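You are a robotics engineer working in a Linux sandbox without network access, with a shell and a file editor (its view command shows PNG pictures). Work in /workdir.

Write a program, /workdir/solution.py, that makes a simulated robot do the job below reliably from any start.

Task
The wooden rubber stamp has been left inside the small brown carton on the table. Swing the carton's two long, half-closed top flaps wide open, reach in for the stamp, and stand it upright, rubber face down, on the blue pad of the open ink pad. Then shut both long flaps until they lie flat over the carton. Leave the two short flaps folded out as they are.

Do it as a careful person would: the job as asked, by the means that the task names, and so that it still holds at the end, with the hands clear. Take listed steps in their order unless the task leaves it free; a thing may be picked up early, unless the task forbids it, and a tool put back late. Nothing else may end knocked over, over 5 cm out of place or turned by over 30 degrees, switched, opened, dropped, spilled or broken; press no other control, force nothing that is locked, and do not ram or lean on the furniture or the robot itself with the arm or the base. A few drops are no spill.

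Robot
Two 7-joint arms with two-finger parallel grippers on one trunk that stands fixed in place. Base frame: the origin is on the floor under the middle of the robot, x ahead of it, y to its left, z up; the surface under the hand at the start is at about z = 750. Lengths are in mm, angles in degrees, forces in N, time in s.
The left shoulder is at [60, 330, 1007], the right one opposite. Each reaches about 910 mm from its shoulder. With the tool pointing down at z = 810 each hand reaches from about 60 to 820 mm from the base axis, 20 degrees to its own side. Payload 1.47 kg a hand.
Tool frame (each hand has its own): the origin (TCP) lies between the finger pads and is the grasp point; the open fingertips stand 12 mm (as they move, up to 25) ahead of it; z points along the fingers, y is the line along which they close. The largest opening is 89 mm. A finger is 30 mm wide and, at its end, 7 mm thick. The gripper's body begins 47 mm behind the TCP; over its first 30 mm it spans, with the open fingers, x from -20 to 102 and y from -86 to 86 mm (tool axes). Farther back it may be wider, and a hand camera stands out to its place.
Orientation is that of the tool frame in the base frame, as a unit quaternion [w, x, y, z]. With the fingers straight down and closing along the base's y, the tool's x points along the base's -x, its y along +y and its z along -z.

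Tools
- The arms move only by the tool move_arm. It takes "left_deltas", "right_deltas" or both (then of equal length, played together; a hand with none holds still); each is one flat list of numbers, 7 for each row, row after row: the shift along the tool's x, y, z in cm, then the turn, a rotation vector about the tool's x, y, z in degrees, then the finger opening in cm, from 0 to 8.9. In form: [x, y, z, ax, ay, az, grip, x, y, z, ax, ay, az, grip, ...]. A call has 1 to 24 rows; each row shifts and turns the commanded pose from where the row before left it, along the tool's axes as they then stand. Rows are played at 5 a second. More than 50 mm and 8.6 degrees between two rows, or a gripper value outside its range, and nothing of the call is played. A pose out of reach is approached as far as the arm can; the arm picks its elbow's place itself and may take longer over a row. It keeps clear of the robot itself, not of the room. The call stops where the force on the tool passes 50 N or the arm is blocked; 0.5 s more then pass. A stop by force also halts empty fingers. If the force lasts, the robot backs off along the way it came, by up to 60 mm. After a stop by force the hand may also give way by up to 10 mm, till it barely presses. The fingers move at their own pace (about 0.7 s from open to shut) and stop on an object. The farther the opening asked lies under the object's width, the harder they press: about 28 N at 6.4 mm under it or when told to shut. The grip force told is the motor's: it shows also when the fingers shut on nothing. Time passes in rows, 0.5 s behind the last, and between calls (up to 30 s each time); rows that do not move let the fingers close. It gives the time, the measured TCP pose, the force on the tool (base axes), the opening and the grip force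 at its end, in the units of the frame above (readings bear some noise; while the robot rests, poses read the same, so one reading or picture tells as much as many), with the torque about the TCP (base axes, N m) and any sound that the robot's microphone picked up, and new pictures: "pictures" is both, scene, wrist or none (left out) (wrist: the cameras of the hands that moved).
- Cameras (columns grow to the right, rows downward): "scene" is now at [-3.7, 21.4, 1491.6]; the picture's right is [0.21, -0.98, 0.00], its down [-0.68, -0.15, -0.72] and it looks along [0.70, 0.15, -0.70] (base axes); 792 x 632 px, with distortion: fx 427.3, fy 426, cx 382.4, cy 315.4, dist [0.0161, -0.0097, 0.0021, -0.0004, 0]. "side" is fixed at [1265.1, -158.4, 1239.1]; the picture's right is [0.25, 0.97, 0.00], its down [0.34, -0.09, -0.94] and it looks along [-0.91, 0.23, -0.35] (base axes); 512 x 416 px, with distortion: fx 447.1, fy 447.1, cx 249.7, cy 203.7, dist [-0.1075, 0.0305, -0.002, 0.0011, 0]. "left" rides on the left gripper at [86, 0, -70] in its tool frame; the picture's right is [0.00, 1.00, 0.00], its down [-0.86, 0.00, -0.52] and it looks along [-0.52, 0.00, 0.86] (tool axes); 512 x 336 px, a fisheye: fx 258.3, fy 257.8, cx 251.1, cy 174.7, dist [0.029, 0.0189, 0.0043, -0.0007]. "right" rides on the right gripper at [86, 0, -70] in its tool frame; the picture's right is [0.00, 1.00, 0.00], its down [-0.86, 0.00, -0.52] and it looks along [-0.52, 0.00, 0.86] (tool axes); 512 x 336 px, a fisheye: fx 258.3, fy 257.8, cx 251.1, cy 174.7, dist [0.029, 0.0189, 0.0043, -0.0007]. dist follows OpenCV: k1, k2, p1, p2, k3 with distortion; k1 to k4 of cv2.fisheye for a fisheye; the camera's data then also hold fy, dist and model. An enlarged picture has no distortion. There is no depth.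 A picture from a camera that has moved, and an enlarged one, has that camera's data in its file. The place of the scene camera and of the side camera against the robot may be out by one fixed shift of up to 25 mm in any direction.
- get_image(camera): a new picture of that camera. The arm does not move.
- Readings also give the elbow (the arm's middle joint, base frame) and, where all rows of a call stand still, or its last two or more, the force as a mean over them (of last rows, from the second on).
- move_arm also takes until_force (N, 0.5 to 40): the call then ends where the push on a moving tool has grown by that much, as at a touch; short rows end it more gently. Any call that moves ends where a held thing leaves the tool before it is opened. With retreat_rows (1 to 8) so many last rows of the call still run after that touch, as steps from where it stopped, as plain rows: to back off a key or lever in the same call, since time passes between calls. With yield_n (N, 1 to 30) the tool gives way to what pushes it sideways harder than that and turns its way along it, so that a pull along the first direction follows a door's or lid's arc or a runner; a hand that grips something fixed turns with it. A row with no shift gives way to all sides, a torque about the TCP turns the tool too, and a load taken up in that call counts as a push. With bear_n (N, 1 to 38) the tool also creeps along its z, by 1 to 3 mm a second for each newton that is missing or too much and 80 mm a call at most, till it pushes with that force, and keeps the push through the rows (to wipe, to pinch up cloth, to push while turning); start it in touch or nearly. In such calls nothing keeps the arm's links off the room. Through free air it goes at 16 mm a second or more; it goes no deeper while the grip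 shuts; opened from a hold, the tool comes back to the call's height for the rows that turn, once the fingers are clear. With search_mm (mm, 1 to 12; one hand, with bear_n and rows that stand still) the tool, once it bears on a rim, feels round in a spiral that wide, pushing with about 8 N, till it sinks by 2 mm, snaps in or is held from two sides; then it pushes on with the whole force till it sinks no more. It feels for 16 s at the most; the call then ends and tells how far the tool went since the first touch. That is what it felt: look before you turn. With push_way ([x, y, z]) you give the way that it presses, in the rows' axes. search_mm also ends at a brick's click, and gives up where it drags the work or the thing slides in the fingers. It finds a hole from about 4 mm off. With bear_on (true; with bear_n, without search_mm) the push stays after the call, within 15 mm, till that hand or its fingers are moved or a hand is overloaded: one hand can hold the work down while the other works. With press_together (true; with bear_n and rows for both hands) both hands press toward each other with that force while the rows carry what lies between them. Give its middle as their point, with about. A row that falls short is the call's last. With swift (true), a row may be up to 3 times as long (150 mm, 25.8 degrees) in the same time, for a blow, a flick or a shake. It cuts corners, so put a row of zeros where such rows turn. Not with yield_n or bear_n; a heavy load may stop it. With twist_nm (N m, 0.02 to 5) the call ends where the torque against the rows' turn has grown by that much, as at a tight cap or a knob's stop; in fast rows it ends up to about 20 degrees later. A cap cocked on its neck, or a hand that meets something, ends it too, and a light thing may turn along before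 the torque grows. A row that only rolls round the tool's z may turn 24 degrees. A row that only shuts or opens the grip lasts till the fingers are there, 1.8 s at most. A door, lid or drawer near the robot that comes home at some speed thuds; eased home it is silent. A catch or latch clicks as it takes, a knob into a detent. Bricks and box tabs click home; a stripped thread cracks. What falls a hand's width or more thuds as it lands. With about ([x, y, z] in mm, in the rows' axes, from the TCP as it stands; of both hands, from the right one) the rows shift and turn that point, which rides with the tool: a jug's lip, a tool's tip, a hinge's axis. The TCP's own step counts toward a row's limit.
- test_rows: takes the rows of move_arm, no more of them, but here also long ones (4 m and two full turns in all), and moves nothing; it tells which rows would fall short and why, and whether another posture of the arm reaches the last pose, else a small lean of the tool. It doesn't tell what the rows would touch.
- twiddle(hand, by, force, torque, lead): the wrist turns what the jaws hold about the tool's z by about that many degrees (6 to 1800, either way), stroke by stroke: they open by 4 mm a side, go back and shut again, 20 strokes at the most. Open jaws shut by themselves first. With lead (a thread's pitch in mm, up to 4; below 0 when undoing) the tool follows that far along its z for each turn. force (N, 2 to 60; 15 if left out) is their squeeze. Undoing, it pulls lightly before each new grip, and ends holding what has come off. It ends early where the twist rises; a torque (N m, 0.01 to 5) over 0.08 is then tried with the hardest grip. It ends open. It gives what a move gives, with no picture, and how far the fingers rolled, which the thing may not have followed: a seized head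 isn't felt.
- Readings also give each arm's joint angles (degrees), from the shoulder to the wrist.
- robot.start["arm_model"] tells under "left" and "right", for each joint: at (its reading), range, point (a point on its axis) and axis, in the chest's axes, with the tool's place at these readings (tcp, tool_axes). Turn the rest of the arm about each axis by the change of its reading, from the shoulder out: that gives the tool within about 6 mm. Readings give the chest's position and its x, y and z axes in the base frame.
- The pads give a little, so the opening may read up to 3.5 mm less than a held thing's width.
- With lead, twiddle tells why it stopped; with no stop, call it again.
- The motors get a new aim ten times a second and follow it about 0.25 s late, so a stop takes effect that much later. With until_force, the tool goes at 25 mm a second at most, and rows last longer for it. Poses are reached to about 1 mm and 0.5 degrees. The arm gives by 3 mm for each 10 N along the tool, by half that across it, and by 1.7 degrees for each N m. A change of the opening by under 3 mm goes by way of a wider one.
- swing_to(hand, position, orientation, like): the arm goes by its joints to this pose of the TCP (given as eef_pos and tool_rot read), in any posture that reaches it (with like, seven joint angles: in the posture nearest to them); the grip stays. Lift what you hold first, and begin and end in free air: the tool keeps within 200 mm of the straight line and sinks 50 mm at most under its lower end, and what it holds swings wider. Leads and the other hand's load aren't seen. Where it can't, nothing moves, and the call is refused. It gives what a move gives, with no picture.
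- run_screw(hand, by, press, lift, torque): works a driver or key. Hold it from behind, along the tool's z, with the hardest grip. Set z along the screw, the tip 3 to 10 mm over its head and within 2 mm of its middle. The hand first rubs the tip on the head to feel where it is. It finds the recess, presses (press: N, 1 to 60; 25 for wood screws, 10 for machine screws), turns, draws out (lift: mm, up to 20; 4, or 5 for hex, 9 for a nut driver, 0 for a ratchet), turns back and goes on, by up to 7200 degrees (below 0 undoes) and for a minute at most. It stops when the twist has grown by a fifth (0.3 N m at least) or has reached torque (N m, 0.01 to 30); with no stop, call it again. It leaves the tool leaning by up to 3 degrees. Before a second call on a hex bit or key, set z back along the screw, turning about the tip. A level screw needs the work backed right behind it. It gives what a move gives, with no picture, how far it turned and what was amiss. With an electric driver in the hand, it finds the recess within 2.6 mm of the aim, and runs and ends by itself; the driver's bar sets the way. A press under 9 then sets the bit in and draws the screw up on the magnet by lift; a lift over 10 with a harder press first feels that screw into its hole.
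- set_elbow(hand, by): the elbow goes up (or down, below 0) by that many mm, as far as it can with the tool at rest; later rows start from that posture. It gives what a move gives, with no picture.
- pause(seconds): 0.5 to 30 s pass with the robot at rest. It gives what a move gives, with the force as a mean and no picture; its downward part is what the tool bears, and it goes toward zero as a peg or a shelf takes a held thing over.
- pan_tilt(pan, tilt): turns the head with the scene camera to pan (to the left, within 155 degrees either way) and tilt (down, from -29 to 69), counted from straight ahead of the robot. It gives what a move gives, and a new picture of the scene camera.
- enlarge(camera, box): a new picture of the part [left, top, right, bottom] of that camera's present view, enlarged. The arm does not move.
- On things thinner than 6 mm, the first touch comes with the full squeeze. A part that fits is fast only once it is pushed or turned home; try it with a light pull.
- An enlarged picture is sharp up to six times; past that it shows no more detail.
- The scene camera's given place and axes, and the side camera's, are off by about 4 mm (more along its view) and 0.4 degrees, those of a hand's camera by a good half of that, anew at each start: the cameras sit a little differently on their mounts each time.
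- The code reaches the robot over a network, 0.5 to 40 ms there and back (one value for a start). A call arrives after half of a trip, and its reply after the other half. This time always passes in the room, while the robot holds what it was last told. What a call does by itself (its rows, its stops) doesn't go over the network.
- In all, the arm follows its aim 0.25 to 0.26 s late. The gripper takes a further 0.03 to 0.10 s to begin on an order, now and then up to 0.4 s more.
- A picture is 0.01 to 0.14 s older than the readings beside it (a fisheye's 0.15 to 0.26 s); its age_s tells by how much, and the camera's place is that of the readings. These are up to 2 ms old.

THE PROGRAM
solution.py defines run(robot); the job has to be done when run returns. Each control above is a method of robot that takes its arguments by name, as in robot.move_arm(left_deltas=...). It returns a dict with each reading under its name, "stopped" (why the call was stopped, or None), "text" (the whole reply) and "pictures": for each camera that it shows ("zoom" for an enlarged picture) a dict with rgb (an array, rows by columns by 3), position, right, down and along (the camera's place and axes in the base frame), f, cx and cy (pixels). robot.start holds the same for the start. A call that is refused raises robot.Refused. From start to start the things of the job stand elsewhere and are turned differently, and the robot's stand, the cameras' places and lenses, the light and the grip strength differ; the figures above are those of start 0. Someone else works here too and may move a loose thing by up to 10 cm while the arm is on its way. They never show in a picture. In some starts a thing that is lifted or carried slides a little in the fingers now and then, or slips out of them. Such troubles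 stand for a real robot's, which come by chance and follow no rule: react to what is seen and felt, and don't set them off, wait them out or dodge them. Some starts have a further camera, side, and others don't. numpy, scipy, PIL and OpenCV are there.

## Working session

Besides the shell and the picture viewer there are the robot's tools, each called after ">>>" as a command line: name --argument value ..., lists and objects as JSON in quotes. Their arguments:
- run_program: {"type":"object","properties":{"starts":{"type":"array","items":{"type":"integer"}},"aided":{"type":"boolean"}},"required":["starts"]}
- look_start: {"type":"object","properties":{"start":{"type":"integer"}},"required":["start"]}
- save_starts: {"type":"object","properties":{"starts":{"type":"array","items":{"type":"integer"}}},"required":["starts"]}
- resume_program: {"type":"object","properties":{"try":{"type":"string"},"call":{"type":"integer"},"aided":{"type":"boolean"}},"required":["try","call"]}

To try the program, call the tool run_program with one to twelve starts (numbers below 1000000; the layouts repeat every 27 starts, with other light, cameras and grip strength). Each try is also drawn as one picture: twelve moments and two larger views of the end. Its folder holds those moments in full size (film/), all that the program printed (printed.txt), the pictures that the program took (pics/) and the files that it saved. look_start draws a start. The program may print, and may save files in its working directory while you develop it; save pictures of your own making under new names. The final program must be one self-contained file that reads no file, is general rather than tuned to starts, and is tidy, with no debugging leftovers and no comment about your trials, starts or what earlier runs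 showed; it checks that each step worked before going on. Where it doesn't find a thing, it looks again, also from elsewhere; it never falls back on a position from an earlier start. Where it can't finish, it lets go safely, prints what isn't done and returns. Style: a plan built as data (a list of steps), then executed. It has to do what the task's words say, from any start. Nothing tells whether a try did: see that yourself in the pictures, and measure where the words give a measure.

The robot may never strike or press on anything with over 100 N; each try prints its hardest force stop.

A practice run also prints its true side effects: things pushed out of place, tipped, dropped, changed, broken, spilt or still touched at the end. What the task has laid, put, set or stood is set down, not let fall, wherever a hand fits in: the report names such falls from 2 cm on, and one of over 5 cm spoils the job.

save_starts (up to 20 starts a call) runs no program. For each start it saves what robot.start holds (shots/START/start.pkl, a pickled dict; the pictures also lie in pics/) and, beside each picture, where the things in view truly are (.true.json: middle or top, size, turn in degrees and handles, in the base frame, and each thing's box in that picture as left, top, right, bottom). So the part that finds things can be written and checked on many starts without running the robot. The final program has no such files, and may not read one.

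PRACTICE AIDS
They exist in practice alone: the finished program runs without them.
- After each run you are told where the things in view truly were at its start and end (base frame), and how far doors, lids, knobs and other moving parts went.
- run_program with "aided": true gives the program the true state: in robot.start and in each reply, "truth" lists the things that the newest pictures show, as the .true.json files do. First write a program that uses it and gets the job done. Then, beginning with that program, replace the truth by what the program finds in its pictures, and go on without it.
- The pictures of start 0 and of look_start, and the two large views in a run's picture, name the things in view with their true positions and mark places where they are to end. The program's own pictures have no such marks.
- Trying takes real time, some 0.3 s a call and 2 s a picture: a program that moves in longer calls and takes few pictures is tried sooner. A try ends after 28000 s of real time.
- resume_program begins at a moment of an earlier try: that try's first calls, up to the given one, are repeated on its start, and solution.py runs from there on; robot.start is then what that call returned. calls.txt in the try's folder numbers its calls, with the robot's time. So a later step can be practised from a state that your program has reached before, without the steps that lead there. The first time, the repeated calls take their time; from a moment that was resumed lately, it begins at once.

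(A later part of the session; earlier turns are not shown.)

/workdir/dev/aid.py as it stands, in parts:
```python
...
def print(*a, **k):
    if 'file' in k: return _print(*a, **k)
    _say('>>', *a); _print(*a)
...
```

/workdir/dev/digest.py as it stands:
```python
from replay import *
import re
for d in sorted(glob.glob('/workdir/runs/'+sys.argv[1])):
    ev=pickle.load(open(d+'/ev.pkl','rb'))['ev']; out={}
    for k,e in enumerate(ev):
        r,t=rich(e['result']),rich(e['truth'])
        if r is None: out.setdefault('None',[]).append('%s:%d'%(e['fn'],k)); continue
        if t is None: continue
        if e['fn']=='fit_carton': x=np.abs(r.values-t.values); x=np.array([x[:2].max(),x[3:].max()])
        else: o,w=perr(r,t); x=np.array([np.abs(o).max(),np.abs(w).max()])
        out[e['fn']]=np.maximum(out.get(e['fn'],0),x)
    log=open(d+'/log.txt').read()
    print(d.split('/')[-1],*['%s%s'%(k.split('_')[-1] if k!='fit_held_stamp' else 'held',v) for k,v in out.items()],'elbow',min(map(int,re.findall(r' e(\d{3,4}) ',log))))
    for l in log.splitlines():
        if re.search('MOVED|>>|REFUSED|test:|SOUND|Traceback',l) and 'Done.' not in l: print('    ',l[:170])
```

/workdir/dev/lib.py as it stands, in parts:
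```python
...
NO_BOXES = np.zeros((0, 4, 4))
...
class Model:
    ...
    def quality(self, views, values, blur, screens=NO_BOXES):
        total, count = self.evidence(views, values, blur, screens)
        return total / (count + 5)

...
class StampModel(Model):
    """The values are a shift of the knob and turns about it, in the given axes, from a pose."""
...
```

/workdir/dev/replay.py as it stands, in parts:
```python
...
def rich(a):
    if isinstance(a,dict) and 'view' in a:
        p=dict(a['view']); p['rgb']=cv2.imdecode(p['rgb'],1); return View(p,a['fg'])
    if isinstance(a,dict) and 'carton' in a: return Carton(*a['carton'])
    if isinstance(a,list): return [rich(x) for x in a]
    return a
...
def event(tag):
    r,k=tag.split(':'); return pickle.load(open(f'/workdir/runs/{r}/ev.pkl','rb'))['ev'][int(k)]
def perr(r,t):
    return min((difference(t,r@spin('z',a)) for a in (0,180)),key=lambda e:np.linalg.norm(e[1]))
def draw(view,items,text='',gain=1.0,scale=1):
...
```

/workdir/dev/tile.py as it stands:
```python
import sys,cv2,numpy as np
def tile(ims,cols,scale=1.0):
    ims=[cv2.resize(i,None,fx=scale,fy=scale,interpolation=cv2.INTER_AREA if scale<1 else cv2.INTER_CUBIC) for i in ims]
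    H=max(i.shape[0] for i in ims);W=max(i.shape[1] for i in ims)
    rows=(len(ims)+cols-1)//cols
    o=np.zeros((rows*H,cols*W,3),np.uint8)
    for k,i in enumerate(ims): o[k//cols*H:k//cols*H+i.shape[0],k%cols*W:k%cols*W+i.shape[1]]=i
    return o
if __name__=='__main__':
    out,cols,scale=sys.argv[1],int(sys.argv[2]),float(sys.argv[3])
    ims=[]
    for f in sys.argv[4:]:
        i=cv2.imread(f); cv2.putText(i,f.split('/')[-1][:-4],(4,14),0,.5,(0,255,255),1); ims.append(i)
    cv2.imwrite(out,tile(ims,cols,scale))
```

>>> run_program --starts '[0,9,3,1]' --aided true

```text
start 0: the program ran to its end; ended at 568 s after 280 calls; force stops 0; side effects: none; picture: runs/018_start0/film.png
truly, at the start (base frame, mm): small carton front flap middle [650.0, -149.0, 911.0], turned to 42.0 degrees (shut 0.0, open 170.0); small carton back flap middle [650.0, -31.0, 911.0], turned to 42.0 degrees (shut 0.0, open 170.0); rubber stamp middle [650.0, -90.0, 790.0], turned -90.0 degrees; ink pad top [663.0, 356.0, 764.0], turned 11.0 degrees; small carton left flap middle [485.0, -90.0, 880.0], turned to 170.0 degrees (shut 0.0, open 170.0); wire nippers middle [420.0, 235.0, 754.0], turned -94.0 degrees; blue nipper grip middle [454.0, 230.0, 754.0], turned to 22.0 degrees (shut 22.0, open 0.0); top blue notebook cover middle [456.0, 463.0, 912.0], turned to -0.0 degrees (shut 0.0, open 178.0); notebook middle [453.0, 457.0, 903.0], turned -87.0 degrees; notebook middle [456.0, 461.0, 909.0], turned -86.0 degrees; notebook middle [448.0, 455.0, 896.0], turned -86.0 degrees; notebook middle [451.0, 450.0, 890.0], turned -86.0 degrees; notebook middle [451.0, 448.0, 883.0], turned -85.0 degrees; notebook middle [452.0, 445.0, 877.0], turned -85.0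 degrees; notebook middle [453.0, 444.0, 870.0], turned -86.0 degrees; notebook middle [451.0, 440.0, 864.0], turned -86.0 degrees
truly, at the end (base frame, mm): small carton front flap middle [650.0, -137.0, 882.0], turned to -0.0 degrees (shut 0.0, open 170.0); small carton back flap middle [650.0, -45.0, 882.0], turned to -0.0 degrees (shut 0.0, open 170.0); rubber stamp middle [664.0, 356.0, 800.0], turned -169.0 degrees; ink pad top [663.0, 356.0, 764.0], turned 11.0 degrees; top blue notebook cover middle [455.0, 465.0, 912.0], turned to -0.0 degrees (shut 0.0, open 178.0); notebook middle [455.0, 463.0, 909.0], turned -86.0 degrees; notebook middle [452.0, 459.0, 903.0], turned -86.0 degrees; notebook middle [447.0, 457.0, 896.0], turned -85.0 degrees; notebook middle [450.0, 452.0, 890.0], turned -85.0 degrees; notebook middle [724.0, 573.0, 948.0], turned -93.0 degrees; notebook middle [450.0, 450.0, 883.0], turned -85.0 degrees; top purple notebook cover middle [724.0, 575.0, 951.0], turned to -0.0 degrees (shut 0.0, open 178.0); notebook middle [451.0, 447.0, 877.0], turned -85.0 degrees; notebook middle [452.0, 446.0, 870.0], turned -85.0 degrees; notebook middle [725.0, 574.0, 935.0], turned -91.0 degrees; notebook middle [450.0, 442.0, 864.0], turned -85.0 degrees
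truly, parts that move: small carton front flap turns from 0 (shut) to 170 (open) degrees: 42 at the start, -0 to 166.4 on the way, -0 at the end; small carton back flap turns from 0 (shut) to 170 (open) degrees: 42 at the start, -0 to 166.2 on the way, -0 at the end; small carton left flap turns from 0 (shut) to 170 (open) degrees: 170 at the start, 170 to 170 on the way, 170 at the end; blue nipper grip turns from 22 (shut) to 0 (open) degrees: 22 at the start, 22 to 22 on the way, 22 at the end; top blue notebook cover turns from 0 (shut) to 178 (open) degrees: -0 at the start, -0 to -0 on the way, -0 at the end; small carton right flap turns from 0 (shut) to 170 (open) degrees: 170 at the start, 170 to 170 on the way, 170 at the end; red nipper grip turns from 22 (shut) to 0 (open) degrees: 22 at the start, 22 to 22 on the way, 22 at the end; top pink notebook cover turns from 0 (shut) to 178 (open) degrees: -0 at the start, -0 to -0 on the way, -0 at the end
stand the stamp on the ink pad: injected drop
stand the stamp on the ink pad: the hand fell short of its aim
stand the stamp on the ink pad: the hand fell short of its aim
stand the stamp on the ink pad: the stamp has moved
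Done.

start 9: the program ran to its end; ended at 595 s after 297 calls; force stops 0; side effects: none; picture: runs/018_start9/film.png
truly, at the start (base frame, mm): small carton front flap middle [600.0, -99.0, 911.0], turned to 42.0 degrees (shut 0.0, open 170.0); small carton back flap middle [600.0, 19.0, 911.0], turned to 42.0 degrees (shut 0.0, open 170.0); rubber stamp middle [600.0, -40.0, 790.0], turned -90.0 degrees; ink pad top [742.0, 135.0, 764.0], turned 62.0 degrees; small carton left flap middle [435.0, -40.0, 880.0], turned to 170.0 degrees (shut 0.0, open 170.0); small carton middle [600.0, -40.0, 815.0], turned 0.0 degrees; wire nippers middle [370.0, 285.0, 754.0], turned -94.0 degrees; blue nipper grip middle [404.0, 280.0, 754.0], turned to 22.0 degrees (shut 22.0, open 0.0); top blue notebook cover middle [406.0, 513.0, 912.0], turned to -0.0 degrees (shut 0.0, open 178.0); notebook middle [406.0, 511.0, 909.0], turned -86.0 degrees; notebook middle [403.0, 507.0, 903.0], turned -87.0 degrees; notebook middle [398.0, 505.0, 896.0], turned -86.0 degrees; notebook middle [401.0, 500.0, 890.0], turned -86.0 degrees; notebook middle [401.0, 498.0, 883.0], turned -85.0 degrees; notebook middle [402.0, 495.0, 877.0], turned -85.0 degrees; notebook middle [403.0, 494.0, 870.0], turned -86.0 degrees
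truly, at the end (base frame, mm): small carton front flap middle [598.0, -90.0, 882.0], turned to -0.0 degrees (shut 0.0, open 170.0); small carton back flap middle [599.0, 2.0, 882.0], turned to -0.0 degrees (shut 0.0, open 170.0); rubber stamp middle [751.0, 142.0, 800.0], turned 53.0 degrees; ink pad top [741.0, 134.0, 764.0], turned 62.0 degrees; small carton right flap middle [763.0, -46.0, 880.0], turned to 170.0 degrees (shut 0.0, open 170.0); small carton left flap middle [434.0, -42.0, 880.0], turned to 170.0 degrees (shut 0.0, open 170.0); ink pad middle [710.0, 151.0, 758.0], turned 62.0 degrees; small carton middle [598.0, -44.0, 815.0], turned -1.0 degrees; wire nippers middle [657.0, -305.0, 754.0], turned 180.0 degrees; red nipper grip middle [654.0, -339.0, 754.0], turned to 22.0 degrees (shut 22.0, open 0.0); duster middle [768.0, 403.0, 754.0]; top pink notebook cover middle [675.0, -439.0, 783.0], turned to -0.0 degrees (shut 0.0, open 178.0); notebook middle [665.0, -441.0, 780.0], turned -90.0 degrees; notebook middle [666.0, -443.0, 773.0], turned -89.0 degrees; scrap tub middle [1040.0, 100.0, 779.0], turned -90.0 degrees; notebook middle [666.0, -442.0, 766.0], turned -90.0 degrees
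truly, parts that move: small carton front flap turns from 0 (shut) to 170 (open) degrees: 42 at the start, -0 to 166.8 on the way, -0 at the end; small carton back flap turns from 0 (shut) to 170 (open) degrees: 42 at the start, -0 to 170 on the way, -0 at the end; small carton left flap turns from 0 (shut) to 170 (open) degrees: 170 at the start, 170 to 170 on the way, 170 at the end; blue nipper grip turns from 22 (shut) to 0 (open) degrees: 22 at the start, 22 to 22 on the way, 22 at the end; top blue notebook cover turns from 0 (shut) to 178 (open) degrees: -0 at the start, -0 to -0 on the way, -0 at the end; small carton right flap turns from 0 (shut) to 170 (open) degrees: 170 at the start, 170 to 170 on the way, 170 at the end; red nipper grip turns from 22 (shut) to 0 (open) degrees: 22 at the start, 22 to 22 on the way, 22 at the end; top pink notebook cover turns from 0 (shut) to 178 (open) degrees: -0 at the start, -0 to -0 on the way, -0 at the end
stand the stamp on the ink pad: injected drop
stand the stamp on the ink pad: the stamp has slid in the fingers
stand the stamp on the ink pad: stopped in row 4 (left hand): the arm was blocked (forearm on something outside); the commanded pose is now the measured one
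stand the stamp on the ink pad: stopped in row 5 (left hand): the arm was blocked (forearm on something outside); the commanded pose is now the measured one
Done.

start 3: the program ran to its end; ended at 309 s after 172 calls; force stops 0; side effects: none; picture: runs/018_start3/film.png
truly, at the start (base frame, mm): small carton front flap middle [650.0, -99.0, 911.0], turned to 42.0 degrees (shut 0.0, open 170.0); small carton back flap middle [650.0, 19.0, 911.0], turned to 42.0 degrees (shut 0.0, open 170.0); rubber stamp middle [650.0, -40.0, 790.0], turned -90.0 degrees; ink pad top [736.0, 177.0, 764.0], turned 116.0 degrees; small carton left flap middle [485.0, -40.0, 880.0], turned to 170.0 degrees (shut 0.0, open 170.0); wire nippers middle [420.0, 285.0, 754.0], turned -94.0 degrees
truly, at the end (base frame, mm): small carton front flap middle [650.0, -84.0, 882.0], turned to -0.0 degrees (shut 0.0, open 170.0); small carton back flap middle [650.0, 8.0, 882.0], turned to -0.0 degrees (shut 0.0, open 170.0); rubber stamp middle [735.0, 177.0, 800.0], turned 134.0 degrees; ink pad top [736.0, 177.0, 764.0], turned 116.0 degrees; small carton left flap middle [485.0, -38.0, 880.0], turned to 170.0 degrees (shut 0.0, open 170.0); ink pad middle [703.0, 161.0, 758.0], turned 116.0 degrees; small carton right flap middle [815.0, -38.0, 880.0], turned to 170.0 degrees (shut 0.0, open 170.0); small carton middle [650.0, -38.0, 815.0], turned 0.0 degrees; wire nippers middle [707.0, -305.0, 754.0], turned 180.0 degrees; duster middle [818.0, 403.0, 754.0]; blue nipper grip middle [454.0, 280.0, 754.0], turned to 22.0 degrees (shut 22.0, open 0.0); red nipper grip middle [704.0, -339.0, 754.0], turned to 22.0 degrees (shut 22.0, open 0.0); wire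 nippers middle [420.0, 285.0, 754.0], turned -94.0 degrees; notebook middle [456.0, 511.0, 909.0], turned -86.0 degrees; top blue notebook cover middle [456.0, 513.0, 912.0], turned to -0.0 degrees (shut 0.0, open 178.0); notebook middle [453.0, 507.0, 903.0], turned -87.0 degrees
truly, parts that move: small carton front flap turns from 0 (shut) to 170 (open) degrees: 42 at the start, -0 to 165.9 on the way, -0 at the end; small carton back flap turns from 0 (shut) to 170 (open) degrees: 42 at the start, -0 to 166.5 on the way, -0 at the end; small carton left flap turns from 0 (shut) to 170 (open) degrees: 170 at the start, 170 to 170 on the way, 170 at the end; top blue notebook cover turns from 0 (shut) to 178 (open) degrees: -0 at the start, -0 to -0 on the way, -0 at the end; small carton right flap turns from 0 (shut) to 170 (open) degrees: 170 at the start, 170 to 170 on the way, 170 at the end; blue nipper grip turns from 22 (shut) to 0 (open) degrees: 22 at the start, 22 to 22 on the way, 22 at the end; red nipper grip turns from 22 (shut) to 0 (open) degrees: 22 at the start, 22 to 22 on the way, 22 at the end; top pink notebook cover turns from 0 (shut) to 178 (open) degrees: -0 at the start, -0 to -0 on the way, -0 at the end
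stand the stamp on the ink pad: injected drop
Done.

start 1: the program ran to its end; ended at 361 s after 206 calls; force stops 0; side effects: none; picture: runs/018_start1/film.png
truly, at the start (base frame, mm): small carton front flap middle [600.0, -99.0, 911.0], turned to 42.0 degrees (shut 0.0, open 170.0); small carton back flap middle [600.0, 19.0, 911.0], turned to 42.0 degrees (shut 0.0, open 170.0); rubber stamp middle [600.0, -40.0, 790.0], turned -90.0 degrees; ink pad top [680.0, 250.0, 764.0], turned -118.0 degrees; small carton left flap middle [435.0, -40.0, 880.0], turned to 170.0 degrees (shut 0.0, open 170.0); wire nippers middle [370.0, 285.0, 754.0], turned -94.0 degrees; blue nipper grip middle [404.0, 280.0, 754.0], turned to 22.0 degrees (shut 22.0, open 0.0); small carton middle [600.0, -40.0, 815.0], turned 0.0 degrees; notebook middle [403.0, 507.0, 903.0], turned -87.0 degrees; notebook middle [406.0, 511.0, 909.0], turned -86.0 degrees; top blue notebook cover middle [406.0, 513.0, 912.0], turned to -0.0 degrees (shut 0.0, open 178.0); notebook middle [401.0, 500.0, 890.0], turned -86.0 degrees; notebook middle [398.0, 505.0, 896.0], turned -86.0 degrees; notebook middle [401.0, 498.0, 883.0], turned -85.0 degrees; notebook middle [402.0, 495.0, 877.0], turned -85.0 degrees; notebook middle [403.0, 494.0, 870.0], turned -86.0 degrees
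truly, at the end (base frame, mm): small carton front flap middle [599.0, -84.0, 882.0], turned to -0.0 degrees (shut 0.0, open 170.0); small carton back flap middle [600.0, 8.0, 882.0], turned to -0.0 degrees (shut 0.0, open 170.0); rubber stamp middle [676.0, 242.0, 800.0], turned -121.0 degrees; ink pad top [680.0, 250.0, 764.0], turned -118.0 degrees; small carton left flap middle [434.0, -37.0, 880.0], turned to 170.0 degrees (shut 0.0, open 170.0); ink pad middle [712.0, 233.0, 758.0], turned -118.0 degrees; small carton middle [599.0, -38.0, 815.0], turned 0.0 degrees; small carton right flap middle [764.0, -40.0, 880.0], turned to 170.0 degrees (shut 0.0, open 170.0); duster middle [768.0, 403.0, 754.0]; blue nipper grip middle [404.0, 280.0, 754.0], turned to 22.0 degrees (shut 22.0, open 0.0); notebook middle [406.0, 511.0, 909.0], turned -86.0 degrees; top blue notebook cover middle [406.0, 513.0, 912.0], turned to -0.0 degrees (shut 0.0, open 178.0); notebook middle [403.0, 507.0, 903.0], turned -87.0 degrees; notebook middle [401.0, 500.0, 890.0], turned -86.0 degrees; wire nippers middle [657.0, -305.0, 754.0], turned 180.0 degrees; notebook middle [402.0, 495.0, 877.0], turned -85.0 degrees
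truly, parts that move: small carton front flap turns from 0 (shut) to 170 (open) degrees: 42 at the start, -0 to 166 on the way, -0 at the end; small carton back flap turns from 0 (shut) to 170 (open) degrees: 42 at the start, -0 to 170 on the way, -0 at the end; small carton left flap turns from 0 (shut) to 170 (open) degrees: 170 at the start, 170 to 170 on the way, 170 at the end; blue nipper grip turns from 22 (shut) to 0 (open) degrees: 22 at the start, 22 to 22 on the way, 22 at the end; top blue notebook cover turns from 0 (shut) to 178 (open) degrees: -0 at the start, -0 to -0 on the way, -0 at the end; small carton right flap turns from 0 (shut) to 170 (open) degrees: 170 at the start, 170 to 170 on the way, 170 at the end; red nipper grip turns from 22 (shut) to 0 (open) degrees: 22 at the start, 22 to 22 on the way, 22 at the end; top pink notebook cover turns from 0 (shut) to 178 (open) degrees: -0 at the start, -0 to -0 on the way, -0 at the end
stand the stamp on the ink pad: injected drop
stand the stamp on the ink pad: the stamp has moved
stand the stamp on the ink pad: the stamp has moved
stand the stamp on the ink pad: the stamp has moved
Done.
```

```bash
cd /workdir; awk '/INJECT drop/{f=1} f' runs/018_start9/log.txt | awk '/== shut/{exit} 1' | sed -E 's/ +/ /g' | cut -c1-165
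```

```text
INJECT drop at [590 2 977] h0 t60
>> stand the stamp on the ink pad: injected drop
 76 137s move_ l [590 2 977] h0 t60 w48.1 F0.6 J [ 39 11 -2 118 -96 31 117] e1285 
 78 140s move_ l [554 20 956] h-29 t31 w48.1 F1.4 J [ 18 6 14 125 -7 18 8] e1291 
 79 141s move_ l [554 20 956] h-29 t31 w88.6 F0.5 J [ 18 6 14 125 -7 18 8] e1291 
 find_stamp 12 err [ 0.2 3. -1. ] [-1. 1.6 0. ] q0.41 3.4s
INJECT refuse
 drag -1 [567 -7 811] h6 t14 [ 62. -30.6 0. ]
 81 149s move_ r [ 521 -293 1096] h2 t32 w0.0 F0.8 J [ 7 -26 -5 133 10 41 0] e1295 
 83 152s move_ l [ 522 267 1097] h-2 t32 w88.6 F0.6 J [ 6 -26 0 133 9 41 4] e1293 
 85 155s move_ r [567 -6 960] h6 t13 w0.0 F1.0 J [ 18 16 15 102 -2 48 34] e1274 
 86 160s move_ r [568 -5 831] h6 t14 w0.0 F0.4 J [ 20 27 13 110 -5 30 36] e1247 
 87 163s move_ r [566 -6 811] h7 t14 w0.0 F1.6 J [ 20 29 13 111 -6 27 36] e1238 stopped in row 9 (right hand): the force on the tool changed by as much as was asked;
 88 164s move_ r [578 -12 811] h7 t14 w0.0 F4.1 J [ 19 30 13 109 -5 28 34] e1235 
 MOVED rubber stamp [532.0, -16.0, 769.0] [541.0, -20.0, 770.0] -77.0 88 since 87
 89 166s move_ r [591 -18 811] h7 t14 w0.0 F4.0 J [ 18 31 13 107 -5 29 33] e1230 
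 MOVED rubber stamp [541.0, -20.0, 770.0] [552.0, -25.0, 771.0] -77.0 85 since 88
 90 167s move_ r [603 -26 811] h6 t14 w0.0 F2.9 J [ 17 32 13 105 -5 30 32] e1227 
 MOVED rubber stamp [552.0, -25.0, 771.0] [563.0, -33.0, 769.0] -76.0 89 since 89
 91 169s move_ r [615 -30 810] h6 t14 w0.0 F2.2 J [ 16 34 12 103 -5 31 30] e1221 
 MOVED rubber stamp [563.0, -33.0, 769.0] [572.0, -37.0, 780.0] -76.0 68 since 90
 92 170s move_ r [628 -37 806] h7 t14 w0.0 F0.9 J [ 15 36 12 100 -5 31 29] e1215 
 MOVED rubber stamp [572.0, -37.0, 780.0] [563.0, -41.0, 770.0] -76.0 89 since 91
 93 172s move_ r [626 -37 956] h6 t14 w0.0 F0.2 J [14 24 14 92 -2 51 29] e1254 
 95 174s move_ l [ 521 118 1096] h-2 t32 w88.6 F0.5 J [ 7 -18 18 126 2 39 27] e1301 
 97 177s move_ r [ 524 -195 1096] h3 t32 w0.0 F0.5 J [ 8 -23 7 131 7 39 14] e1295 
 98 178s move_ r [ 524 -195 1096] h3 t32 w88.8 F1.0 J [ 8 -23 7 131 7 39 14] e1295 
 fit_carton 13 err (array([-0.8, 1.2, -0.1, 0.9, 2.2]), array([600. , -40. , 0. , 166.1, 166.8])) 1.6s
 102 182s move_ l [502 7 956] h-29 t30 w88.6 F1.1 J [ 12 0 24 132 -10 18 15] e1300 
 find_stamp 14 err [-0.5 1.3 -1. ] [-1. -0.6 -0. ] q0.28 4.1s
 105 188s move_ l [ 460 30 1002] h-29 t43 w88.6 F1.1 J [ 16 -17 22 148 -3 5 12] e1300 
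 find_stamp 15 err [-1.3 1.4 -1. ] [-1. -0.2 -0. ] q0.27 4.0s
 108 214s move_ r [ 520 -315 1096] h2 t32 w88.8 F1.0 J [ 6 -26 -6 134 10 42 -4] e1292 
 110 219s move_ l [543 -42 938] h-150 t20 w88.6 F0.3 J [ 44 41 -22 66 31 89 -129] e1196 
 111 221s move_ l [543 -42 938] h-150 t20 w48.5 F1.4 J [ 44 41 -22 66 31 89 -129] e1196 
 fit_carton 16 err (array([ 0.3, 1.2, -0.1, 0.9, 2.2]), array([600. , -40. , 0. , 166.1, 166.8])) 1.5s
 track_stamp 17 err [ 1.6 0.5 -1. ] [-1. -0.9 -0. ] q0.28 0.5s
 115 228s move_ l [544 -44 832] h-150 t20 w48.5 F0.7 J [ 45 46 -21 74 33 77 -134] e1175 
 track_stamp 18 err [ 1.6 -0.4 -1. ] [-1. -0.9 -0. ] q0.31 0.6s
 117 231s move_ l [548 -46 788] h-150 t20 w48.5 F1.3 J [ 44 50 -19 74 34 73 -135] e1155 knob[-3.2 1.3 17.8] ax[90. 25. 35.] tilt 89
 118 232s move_ l [548 -46 788] h-150 t21 w30.4 F0.6 J [ 44 50 -19 74 34 72 -136] e1155 knob[-2.4 0.3 18.2] ax[91. 27. 30.] tilt 89
 119 234s move_ l [544 -44 937] h-150 t20 w30.4 F1.6 J [ 43 41 -21 65 30 89 -129] e1196 knob[-3.3 0.6 18.4] ax[90. 26. 35.] tilt 89
 fit_held_stamp 19 err [ 1.8 -0.7 -2. ] [ 0.7 -2.8 0.7] 1.8s
 122 242s move_ l [580 245 967] h3 t22 w30.4 F1.4 J [ 48 -3 -37 128 -12 33 23] e1301 knob[-3. 0.6 18.3] ax[91. 27. 33.] tilt 88
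 123 243s move_ l [583 274 940] h16 t22 w30.4 F1.1 J [ 45 0 -37 128 -15 31 37] e1299 knob[-3.5 0.4 18.1] ax[90. 30. 32.] tilt 88
 124 248s move_ l [583 270 837] h16 t22 w30.4 F0.9 J [ 45 15 -37 134 0 13 29] e1279 knob[-3.5 -0.1 18.5] ax[89. 25. 38.] tilt 87
 fit_held_stamp 20 err [-1.3 -1.8 -4.7] [-0.6 -0.7 -1.8] 2.1s
 126 252s move_ l [584 271 807] h15 t23 w30.4 F1.0 J [ 41 20 -32 134 2 8 26] e1266 knob[-2.8 0.1 18.7] ax[92. 22. 34.] tilt 87
 127 255s move_ l [582 272 784] h15 t23 w30.4 F1.7 J [ 39 24 -30 135 3 4 26] e1257 stopped in row 11 (left hand): the force on the tool changed by as much as was ask
 128 256s move_ l [582 272 784] h15 t23 w51.6 F0.6 J [ 39 24 -30 135 3 4 26] e1257 knob[-3. 0.2 17.7] ax[91. 26. 33.] tilt 89
 129 258s move_ l [584 271 941] h16 t22 w51.6 F1.3 J [ 51 0 -43 129 -16 30 38] e1301 
 131 260s move_ l [518 271 951] h0 t30 w51.6 F0.5 J [ 45 -20 -38 147 -42 22 40] e1297 
 132 262s move_ l [518 271 951] h0 t30 w88.8 F0.7 J [ 45 -20 -38 147 -42 22 40] e1297 
 find_stamp 21 err [-1.4 0.8 1.8] [ 1.9 -0.2 -0. ] q0.51 1.8s
 fit_pad 22 err None 0.4s
 135 267s move_ l [701 198 940] h-60 t42 w88.8 F0.6 J [ 126 -52 -108 103 -22 32 -46] e1175 
 fit_pad 23 err [ 0.7 -1. 0. ] [ 0. 0. -0.5] 0.3s
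 138 273s move_ l [586 273 933] h0 t19 w88.8 F0.4 J [ 153 -37 -134 80 -20 92 20] e1215 
 139 274s move_ l [586 273 933] h0 t19 w47.6 F0.9 J [ 153 -37 -134 80 -20 92 20] e1215 
 track_stamp 24 err [-2.1 0.3 1.8] [1.9 0.5 0. ] q0.53 0.6s
 141 280s move_ l [588 273 827] h0 t19 w47.6 F1.1 J [ 154 -44 -138 88 -24 78 21] e1192 
 track_stamp 25 err [-1.4 -0.1 1.8] [1.9 0.6 0. ] q0.47 0.4s
 143 283s move_ l [586 274 783] h0 t18 w47.6 F0.2 J [ 154 -47 -139 91 -27 73 22] e1180 knob[ 6. 1.3 16.2] ax[ 93. -0. -37.] tilt 89
 144 284s move_ l [586 274 784] h0 t18 w31.5 F0.9 J [ 154 -47 -139 91 -27 73 22] e1180 knob[ 6.1 0.3 17. ] ax[ 95. -0. -32.] tilt 89
 145 286s move_ l [589 272 932] h0 t19 w31.5 F0.5 J [ 154 -38 -135 79 -20 92 20] e1217 knob[ 6.2 -0. 17.3] ax[ 95. -0. -33.] tilt 90
 fit_held_stamp 26 err [-0.4 -0.8 -5.4] [-5.6 -0. 0.3] 1.5s
 148 292s move_ l [642 215 915] h-38 t65 w31.5 F0.7 J [ 117 -51 -113 136 -23 -23 -39] e1175 knob[ 6.8 0.1 17.2] ax[ 95. -3. -32.] tilt 6
 149 298s move_ l [691 179 842] h-39 t65 w31.5 F1.1 J [ 134 -63 -124 122 -21 -27 -46] e1112 knob[ 6.3 0.6 17.2] ax[ 94. 0. -35.] tilt 5
 fit_held_stamp 27 err [-0.3 0.6 -6.8] [ 6.9 -0.5 0. ] 1.6s
 151 302s move_ l [643 214 916] h-39 t65 w31.5 F0.8 J [ 116 -52 -112 136 -22 -23 -41] e1169 knob[ 6.3 0.4 17.6] ax[ 95. -2. -31.] tilt 5
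>> stand the stamp on the ink pad: the stamp has slid in the fingers
 153 303s move_ l [621 201 972] h-29 t56 w31.5 F1.3 J [ 111 -25 -100 140 -6 -16 -26] e1268 knob[ 5.9 -0.2 17.6] ax[ 95. -4. -31.] tilt 14
 fit_pad 28 err [-1.5 2.4 0. ] [ 0. 0. -2.2] 0.4s
 fit_held_stamp 29 err [ 0.3 1.5 -10. ] [ 6. -2.6 -0.2] 1.5s
 157 328s move_ l [591 271 946] h0 t11 w31.5 F0.4 J [ 146 -33 -127 88 -22 84 22] e1235 knob[ 6.3 -0.2 17.2] ax[ 94. -4. -35.] tilt 82
 158 333s move_ l [592 270 842] h0 t11 w31.5 F0.4 J [ 148 -39 -132 96 -27 70 24] e1211 knob[ 6.2 -0.6 17.5] ax[ 94. -4. -35.] tilt 82
 fit_held_stamp 30 err [-10. 0.2 7.1] [16.2 -1.9 -0.4] 2.0s
 160 337s move_ l [589 271 813] h0 t3 w31.5 F0.4 J [ 144 -36 -131 108 -32 55 27] e1226 knob[ 6.3 -0.2 17.1] ax[ 94. -1. -35.] tilt 73
 161 340s move_ l [589 271 784] h0 t3 w31.5 F0.9 J [ 146 -38 -135 108 -34 51 28] e1212 stopped in row 12 (left hand): the force on the tool changed by as much as was
 162 341s move_ l [589 271 784] h0 t3 w51.5 F0.9 J [ 146 -38 -135 108 -34 51 28] e1212 knob[ 6.6 0.3 17.5] ax[ 99. -1. -11.] tilt 89
 163 343s move_ l [593 271 947] h0 t12 w51.5 F0.9 J [ 146 -34 -127 86 -22 85 22] e1233 
 165 346s move_ l [519 272 952] h0 t30 w51.5 F0.9 J [ 140 24 -129 148 35 20 -16] e1289 
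 166 347s move_ l [519 272 952] h0 t30 w88.2 F1.3 J [ 140 24 -129 148 35 20 -16] e1289 
 find_stamp 31 err [-1.8 -0.2 1.8] [ 1.9 1.1 -0. ] q0.52 1.6s
 fit_pad 32 err None 0.3s
 169 352s move_ l [702 198 939] h-59 t43 w88.2 F0.4 J [ 147 -30 -136 103 29 32 -80] e1238 
 fit_pad 33 err [1.3 1.9 0. ] [ 0. 0. -1.7] 0.3s
 172 358s move_ l [594 272 933] h0 t19 w88.2 F0.7 J [ 156 -38 -138 78 -18 92 19] e1217 
 173 360s move_ l [594 272 933] h0 t19 w48.4 F0.9 J [ 156 -38 -138 78 -18 92 20] e1215 
 track_stamp 34 err [-2.7 -1. 1.8] [1.9 1.6 0. ] q0.52 0.6s
 175 365s move_ l [596 272 828] h1 t19 w48.4 F0.3 J [ 154 -46 -136 85 -26 80 23] e1183 
 track_stamp 35 err [-1.6 -0.6 1.8] [ 1.9 1.1 -0. ] q0.49 0.4s
 177 368s move_ l [595 270 782] h0 t18 w48.4 F0.5 J [ 154 -49 -138 88 -28 74 24] e1171 knob[ 5.3 -0.6 14.6] ax[ 93. 2. -37.] tilt 89
 178 370s move_ l [595 270 782] h0 t18 w31.1 F0.6 J [ 154 -49 -138 88 -28 74 24] e1171 knob[ 5.3 0.3 14.9] ax[ 95. 2. -32.] tilt 89
 179 372s move_ l [596 273 933] h1 t19 w31.1 F1.2 J [ 155 -39 -134 77 -21 93 21] e1209 knob[ 4.9 -0.4 15.7] ax[ 94. 2. -33.] tilt 90
 fit_held_stamp 36 err [ 0.6 0.1 -0.6] [-1.9 0.8 -0.2] 2.4s
 182 378s move_ l [659 228 916] h-47 t69 w30.8 F0.8 J [ 109 -70 -107 129 -32 -7 -49] e1094 knob[ 5.2 -0.1 15.9] ax[ 95. 3. -32.] tilt 2
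 183 382s move_ l [664 222 875] h-48 t69 w30.8 F0.6 J [ 112 -75 -111 126 -35 -9 -53] e1067 stopped in row 4 (left hand): the arm was blocked (forearm on something ou
>> stand the stamp on the ink pad: stopped in row 4 (left hand): the arm was blocked (forearm on something outside); the commanded pose is now the measured one
 185 384s move_ l [703 200 936] h-59 t43 w30.8 F0.5 J [ 126 -54 -107 103 -26 32 -44] e1166 knob[ 5.5 0.1 15.3] ax[ 94. 3. -35.] tilt 26
 fit_pad 37 err [2.2 0.4 0. ] [ 0. 0. -1.7] 0.3s
 fit_held_stamp 38 err [-0.9 1. -2.8] [2.2 1.6 0.1] 1.5s
 189 388s move_ l [659 229 915] h-47 t71 w30.8 F0.9 J [ 108 -74 -106 129 -32 -7 -52] e1074 knob[ 5.4 -0.1 15.8] ax[ 94. 4. -35.] tilt 3
 190 392s move_ l [659 231 872] h-47 t72 w30.8 F1.1 J [ 110 -79 -111 128 -35 -10 -56] e1046 stopped in row 5 (left hand): the arm was blocked (forearm on something o
>> stand the stamp on the ink pad: stopped in row 5 (left hand): the arm was blocked (forearm on something outside); the commanded pose is now the measured one
 192 394s move_ l [622 202 971] h-29 t55 w30.8 F1.0 J [ 111 -25 -100 140 -4 -17 -27] e1271 knob[ 5.5 -0.5 15.3] ax[ 94. 3. -34.] tilt 13
 fit_pad 39 err [-0. 3.6 0. ] [0. 0. 2.2] 0.3s
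 fit_held_stamp 40 err [ -0. -0.8 -10.2] [ 5. 1.5 -0.1] 1.6s
 196 421s move_ l [537 268 968] h0 t74 w30.8 F1.0 J [ 134 -24 -113 160 24 -74 -25] e1265 knob[ 4.8 -0.5 15.4] ax[ 93. 0. -36.] tilt 7
 197 426s move_ l [534 268 864] h0 t74 w30.8 F1.1 J [ 151 -52 -135 152 10 -93 -32] e1155 knob[ 5.4 0.5 14.8] ax[ 91. 5. -40.] tilt 7
 fit_held_stamp 41 err [ 2.2 1.8 -13.2] [ 9.1 -0.1 -1.6] 1.4s
 199 429s move_ l [534 268 836] h1 t75 w30.8 F1.4 J [ 171 -49 -158 150 10 -94 -11] e1159 knob[ 4.8 -0.4 15.3] ax[ 92. 5. -39.] tilt 7
 200 431s move_ l [537 268 820] h1 t74 w30.8 F0.8 J [ 175 -51 -162 148 10 -95 -8] e1151 knob[ 5.5 -0.5 15.5] ax[ 93. 5. -36.] tilt 6
 201 432s move_ l [537 269 820] h2 t74 w52.2 F0.8 J [ 175 -51 -162 148 10 -94 -8] e1151 knob[-7.9 -2.2 23.3] ax[ 96. 5. -26.] tilt 0
 202 435s move_ l [533 268 968] h0 t75 w52.2 F1.4 J [ 146 -17 -126 161 22 -72 -16] e1277 
 204 437s move_ l [520 272 967] h0 t30 w52.2 F0.9 J [ 165 19 -156 148 8 20 3] e1297 
 205 438s move_ l [520 272 967] h0 t30 w88.7 F0.7 J [ 165 19 -156 148 8 20 3] e1297 
 find_stamp 42 err [-0.5 0.8 0. ] [0. 0. 0.] q0.45 1.8s
 fit_pad 43 err None 0.3s
 208 443s move_ l [704 138 949] h0 t31 w88.7 F0.8 J [ 159 -31 -133 99 -54 38 53] e1239 
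 fit_pad 44 err [1.2 1.8 0. ] [ 0. 0. -1.8] 0.3s
 211 449s move_ l [553 273 961] h-45 t40 w88.7 F0.7 J [ 82 -50 -81 139 -44 27 -17] e1202 
 212 450s move_ l [553 273 961] h-45 t40 w48.2 F0.9 J [ 82 -50 -81 139 -44 27 -17] e1202 
 track_stamp 45 err [0.3 1.3 0. ] [ 0. 0. -0.7] q0.40 0.4s
 214 455s move_ l [553 274 856] h-44 t39 w48.2 F0.5 J [ 96 -46 -105 141 -54 9 -15] e1202 
 track_stamp 46 err [0.7 0.5 0. ] [ 0. 0. -1.] q0.45 0.6s
 216 459s move_ l [555 274 810] h-45 t39 w48.2 F1.3 J [ 106 -45 -119 139 -58 1 -13] e1195 knob[-0.1 0.5 5.2] ax[ 64. 1. -77.] tilt 0
 217 460s move_ l [555 274 810] h-45 t39 w30.6 F0.6 J [ 106 -45 -119 139 -58 1 -13] e1195 knob[ 0.3 -0.4 5.7] ax[ 64. 1. -77.] tilt 0
 218 462s move_ l [554 275 961] h-44 t40 w30.6 F1.5 J [ 82 -50 -81 138 -44 27 -18] e1202 knob[-0. -0.4 5.5] ax[ 65. 0. -76.] tilt 0
 fit_held_stamp 47 err [ 0.7 -0.4 -1.5] [-1.2 1.3 -1.7] 1.5s
 221 466s move_ l [719 248 919] h-77 t38 w30.6 F0.3 J [130 -71 -99 81 -37 62 -59] e1096 knob[-0.2 0.5 4.4] ax[ 60. 10. -79.] tilt 4
 222 471s move_ l [734 188 845] h-78 t38 w30.7 F0.9 J [ 138 -77 -105 79 -41 54 -58] e1062 knob[-0.7 0.1 5.6] ax[ 64. 11. -76.] tilt 7
 fit_held_stamp 48 err [ -3.5 -10.8 -0.5] [-2.1 12.4 -1.3] 1.2s
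 fit_pad 49 err [2.2 1.9 0. ] [ 0. 0. -1.3] 0.3s
 224 476s move_ l [740 137 847] h-78 t29 w30.7 F0.6 J [ 150 -73 -109 71 -44 58 -51] e1076 knob[-1.5 0.5 4.8] ax[ 59. 13. -79.] tilt 12
 225 477s move_ l [742 138 842] h-78 t29 w30.7 F0.6 J [ 150 -73 -109 71 -44 58 -51] e1075 stopped in row 4 (left hand): the force on the tool changed by as much as w
 226 478s move_ l [742 138 842] h-78 t29 w52.1 F0.9 J [ 150 -73 -109 71 -44 58 -51] e1075 knob[-12.8 -10. 18.3] ax[ 49. 0. -87.] tilt 0
 227 481s move_ l [718 246 921] h-78 t38 w52.1 F0.7 J [130 -71 -98 80 -38 63 -59] e1093 
 229 484s move_ l [642 193 947] h-29 t56 w52.1 F0.5 J [ 137 -22 -134 133 -38 -22 7] e1267 
 230 485s move_ l [642 193 947] h-29 t56 w88.8 F0.3 J [ 137 -22 -134 133 -38 -22 7] e1267 
 find_stamp 50 err [-2.4 1.3 0. ] [ 0. 0. -1.1] q0.45 4.3s
 fit_pad 51 err [0.8 1. 0. ] [ 0. 0. -0.4] 0.4s
```

View /workdir/runs/018_start9/film.png

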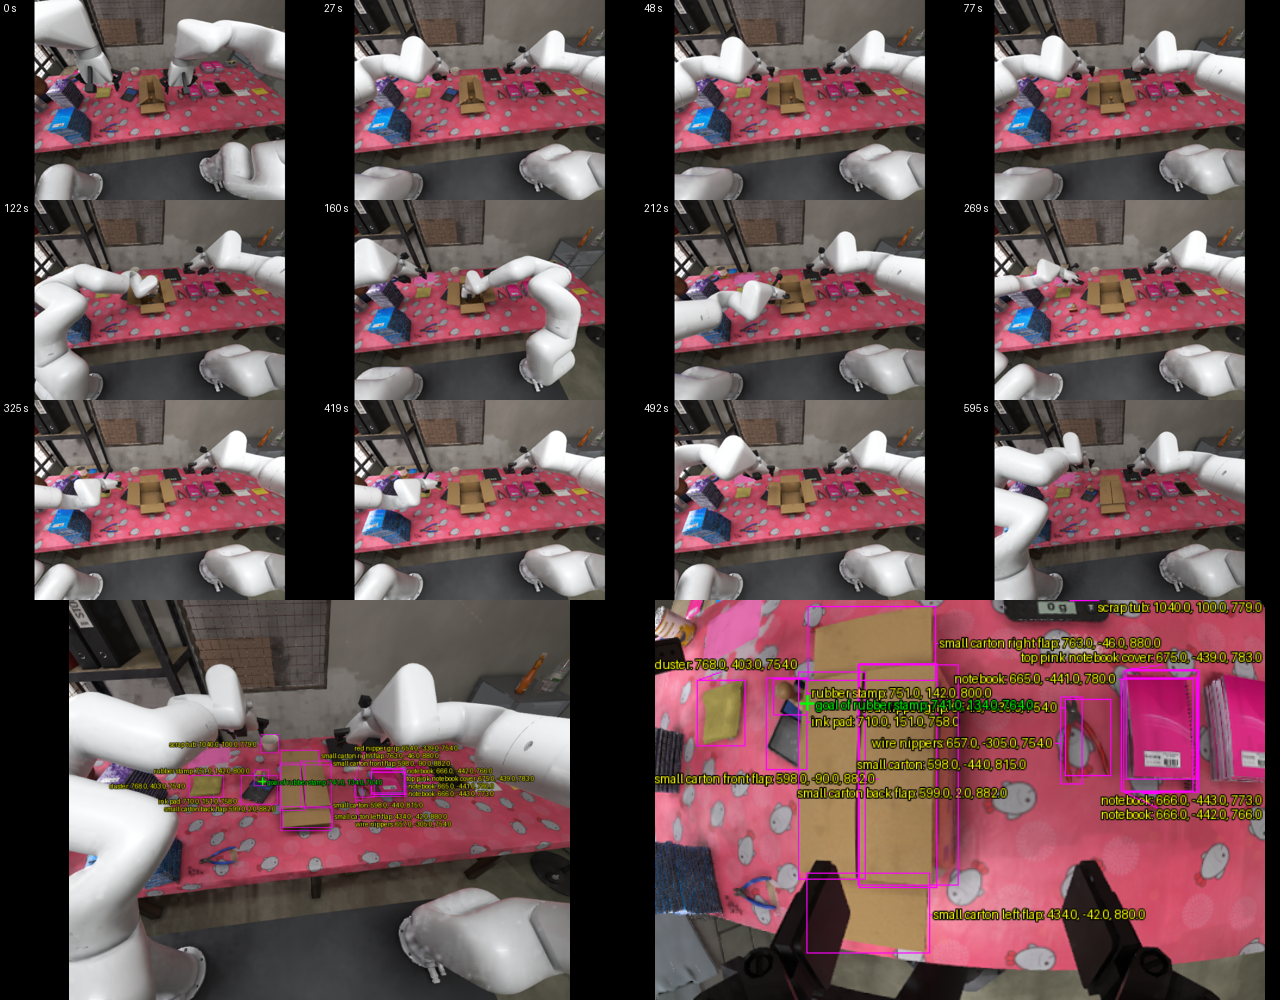

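```bash
cd /workdir; for s in 0 1 3; do echo "#### $s"; awk '/INJECT drop/{f=1} f' runs/018_start$s/log.txt | awk '/== shut/{exit} 1' | grep -E "stamp|drag|>>|MOVED|INJECT|swing|test" | sed -E 's/ +/ /g' | cut -c1-150; done; python3 dev/digest.py '013*' | grep elbow | sed 's/.*elbow//' | tr '\n' ' '
```

```text
#### 0
INJECT drop at [647 -80 980] h-2 t54
>> stand the stamp on the ink pad: injected drop
 find_stamp 12 err [ 1.2 -0.1 -1. ] [-1. 0.7 0. ] q0.37 3.5s
INJECT refuse
 drag -1 [622 -82 811] h14 t10 [58.8 -6.7 0. ]
 MOVED rubber stamp [586.0, -90.0, 769.0] [596.0, -92.0, 782.0] -78.0 63 since 87
 MOVED rubber stamp [596.0, -92.0, 782.0] [584.0, -96.0, 770.0] -79.0 89 since 88
>> stand the stamp on the ink pad: the hand fell short of its aim
 find_stamp 13 err [ 1.3 0.4 -1. ] [-1. 0.6 0. ] q0.42 4.8s
INJECT refuse
 drag -1 [620 -88 811] h14 t10 [60.6 -0.8 0. ]
 MOVED rubber stamp [584.0, -96.0, 769.0] [593.0, -97.0, 782.0] -79.0 64 since 104
 MOVED rubber stamp [593.0, -97.0, 782.0] [583.0, -99.0, 770.0] -79.0 89 since 105
>> stand the stamp on the ink pad: the hand fell short of its aim
 find_stamp 14 err [ 0.8 -0.7 -1. ] [-1. -0.3 -0. ] q0.40 5.0s
 track_stamp 16 err [ 0.2 -4.8 -1. ] [-1. -0.5 -0. ] q0.41 0.5s
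 track_stamp 17 err [ 0.4 -4.5 -1. ] [-1. -0.9 -0. ] q0.39 0.5s
 fit_held_stamp 18 err [ 1.1 -1.6 -1.3] [-3.4 -2.5 -1.8] 1.8s
 fit_held_stamp 19 err [ 0.6 -0.5 1.4] [ 1. -1.3 0.3] 2.1s
 find_stamp 20 err [-1.5 -2.7 1.8] [ 1.9 -0.1 -0. ] q0.51 1.6s
 track_stamp 23 err [-1.4 3.7 1.8] [1.9 0.4 0. ] q0.57 0.6s
 MOVED rubber stamp [517.0, -515.0, 765.0] [484.0, -577.0, 766.0] -45.0 89 since 151
 track_stamp 24 err [34.3 47. -1. ] [ -1. -16.5 -0.1] q0.09 0.4s
>> stand the stamp on the ink pad: the stamp has moved
 find_stamp 25 err [-1.2 -1. -1. ] [-1. -2.1 -0. ] q0.49 1.6s
 track_stamp 28 err [ 0.7 2.6 -1. ] [-1. -1.4 -0. ] q0.57 0.6s
 track_stamp 29 err [ 1.2 2. -1. ] [-1. -2.8 -0. ] q0.43 0.5s
 fit_held_stamp 30 err [-1.5 0. -0.5] [-2.1 1.2 0.3] 1.6s
 test: right hand would fall short: row 2, 3, 4, 5, 6, 7 (row 2: joint 7 at its end (1 is at the shoulder); short by 474.0 mm and 95.0 degrees; anothe
 180 388s swing r [ 503 -170 1157] h44 t48 w30.3 F1.4 J [ 47 -35 -28 135 9 32 -33] e1273 knob[ 9. 0. 16.8] ax[ 78. 4. -63.] tilt 3
 fit_held_stamp 31 err [-1.4 -2.1 -0.2] [ 1.5 0.8 -0. ] 1.4s
 find_stamp 32 err [-0.3 -0.5 0. ] [0. 0. 1.] q0.38 2.3s
 track_stamp 34 err [0.3 0. 0. ] [0. 0. 1.5] q0.37 0.3s
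 track_stamp 35 err [1.2 0.1 0. ] [0. 0. 1.7] q0.33 0.5s
 fit_held_stamp 36 err [-0.7 -0. -4.6] [ 0.9 -0.9 1.6] 1.6s
 fit_held_stamp 37 err [ 0.5 -0.6 -7.3] [ 0.2 1.4 -0.2] 1.6s
 find_stamp 39 err [0.6 0.7 0. ] [ 0. 0. -0.2] q0.38 2.7s
#### 1
INJECT drop at [627 62 994] h-10 t29
>> stand the stamp on the ink pad: injected drop
 find_stamp 12 err [0. 4.8 1.8] [-0.6 5. 1.1] q0.31 4.1s
 find_stamp 13 err [-0.5 4.8 1.8] [-0.6 5. 1.4] q0.26 4.4s
 track_stamp 15 err [0.1 5.4 1.8] [-0.1 5. -1.1] q0.29 0.5s
 track_stamp 16 err [1. 1.4 1.8] [-0.3 5. -0. ] q0.11 0.6s
>> stand the stamp on the ink pad: the stamp has moved
 find_stamp 17 err [-0.3 5.1 1.8] [-0.7 5. -1.3] q0.32 3.6s
 find_stamp 18 err [-0.9 5.5 1.9] [-0.6 5. 1.7] q0.34 4.5s
 track_stamp 20 err [-0.4 1.5 1.9] [-0.3 5. 0.2] q0.15 0.5s
>> stand the stamp on the ink pad: the stamp has moved
 find_stamp 21 err [-0.5 5.2 1.9] [-0.7 5. -1.3] q0.34 3.6s
 find_stamp 22 err [-0.5 5.8 2. ] [-0.6 5. 2.5] q0.34 4.5s
 track_stamp 24 err [-1.1 2. 2. ] [ 0. 5.1 -0.4] q0.12 0.5s
>> stand the stamp on the ink pad: the stamp has moved
 find_stamp 25 err [-0.7 5.3 1.9] [-0.7 5. -0.5] q0.34 3.8s
 find_stamp 26 err [-0.7 4.8 1.8] [-0.6 5. 2.3] q0.34 4.3s
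 track_stamp 28 err [0.7 4.6 1.8] [-0.1 5. -0.3] q0.25 0.5s
 track_stamp 29 err [1.1 5.1 1.8] [-0.2 5. 0.6] q0.25 0.5s
 fit_held_stamp 30 err [2.5 0.3 2.8] [1.6 2.8 1.4] 1.7s
 fit_held_stamp 31 err [1.4 7.5 1. ] [-4.1 8.5 -3.1] 1.4s
 find_stamp 33 err [-0.4 0.1 0. ] [0. 0. 0.8] q0.42 3.0s
#### 3
INJECT drop at [653 4 995] h-87 t2
>> stand the stamp on the ink pad: injected drop
 find_stamp 12 err [0. 2. 0.] [0. 0. 0.4] q0.38 3.1s
 track_stamp 14 err [-1.1 0. 0. ] [ 0. 0. -1.6] q0.37 0.5s
 track_stamp 15 err [-0.9 -0.7 0. ] [0. 0. 1.5] q0.43 0.6s
 fit_held_stamp 16 err [-1.7 1.1 1.8] [-1.3 0.9 -1.1] 1.7s
 fit_held_stamp 17 err [1.5 1.2 3. ] [-1. 0.3 0.2] 1.7s
 find_stamp 19 err [-0.3 2.3 0. ] [0. 0. 0.6] q0.43 4.0s
 1198  1172  1171  1171  1171  1182  1168  1197 
```

```bash
cd /workdir/dev; cat > t_ev2.py <<'E'
from replay import *
ims=[]
for tag in sys.argv[1:]:
    e=event(tag); views,st,tool=rich(e['args']); r=e['result']; t=e['truth']
    z=np.zeros(6); v=views[0]
    print(tag,'q truth %.2f'%StampModel(t).quality(views,z,.7),'res %.2f'%StampModel(r).quality(views,z,.7),'prior %.2f'%StampModel(st).quality(views,z,.7),perr(st,t))
    im=draw(v,[(StampModel(t),z,(0,255,0),NO_BOXES),(StampModel(r),z,(0,0,255),NO_BOXES)],tag)
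    ims.append(cv2.resize(im,(int(im.shape[1]*420/im.shape[0]),420)))
cv2.imwrite('t.png',np.hstack(ims))
E
python3 t_ev2.py 018_start9:48 018_start9:27 018_start9:41
```

```text
018_start9:48 q truth 0.52 res 0.46 prior 0.31 (array([-5.3, -2.2, -1.4]), array([ 3.7,  5.5, -2.1]))
018_start9:27 q truth 0.53 res 0.53 prior 0.38 (array([ 2.6, -2.6, -0.9]), array([-3.9,  0.2,  0.3]))
018_start9:41 q truth 0.37 res 0.44 prior 0.40 (array([  0.6,  -0.7, -10. ]), array([ 8.7,  2.5, -1.1]))
```

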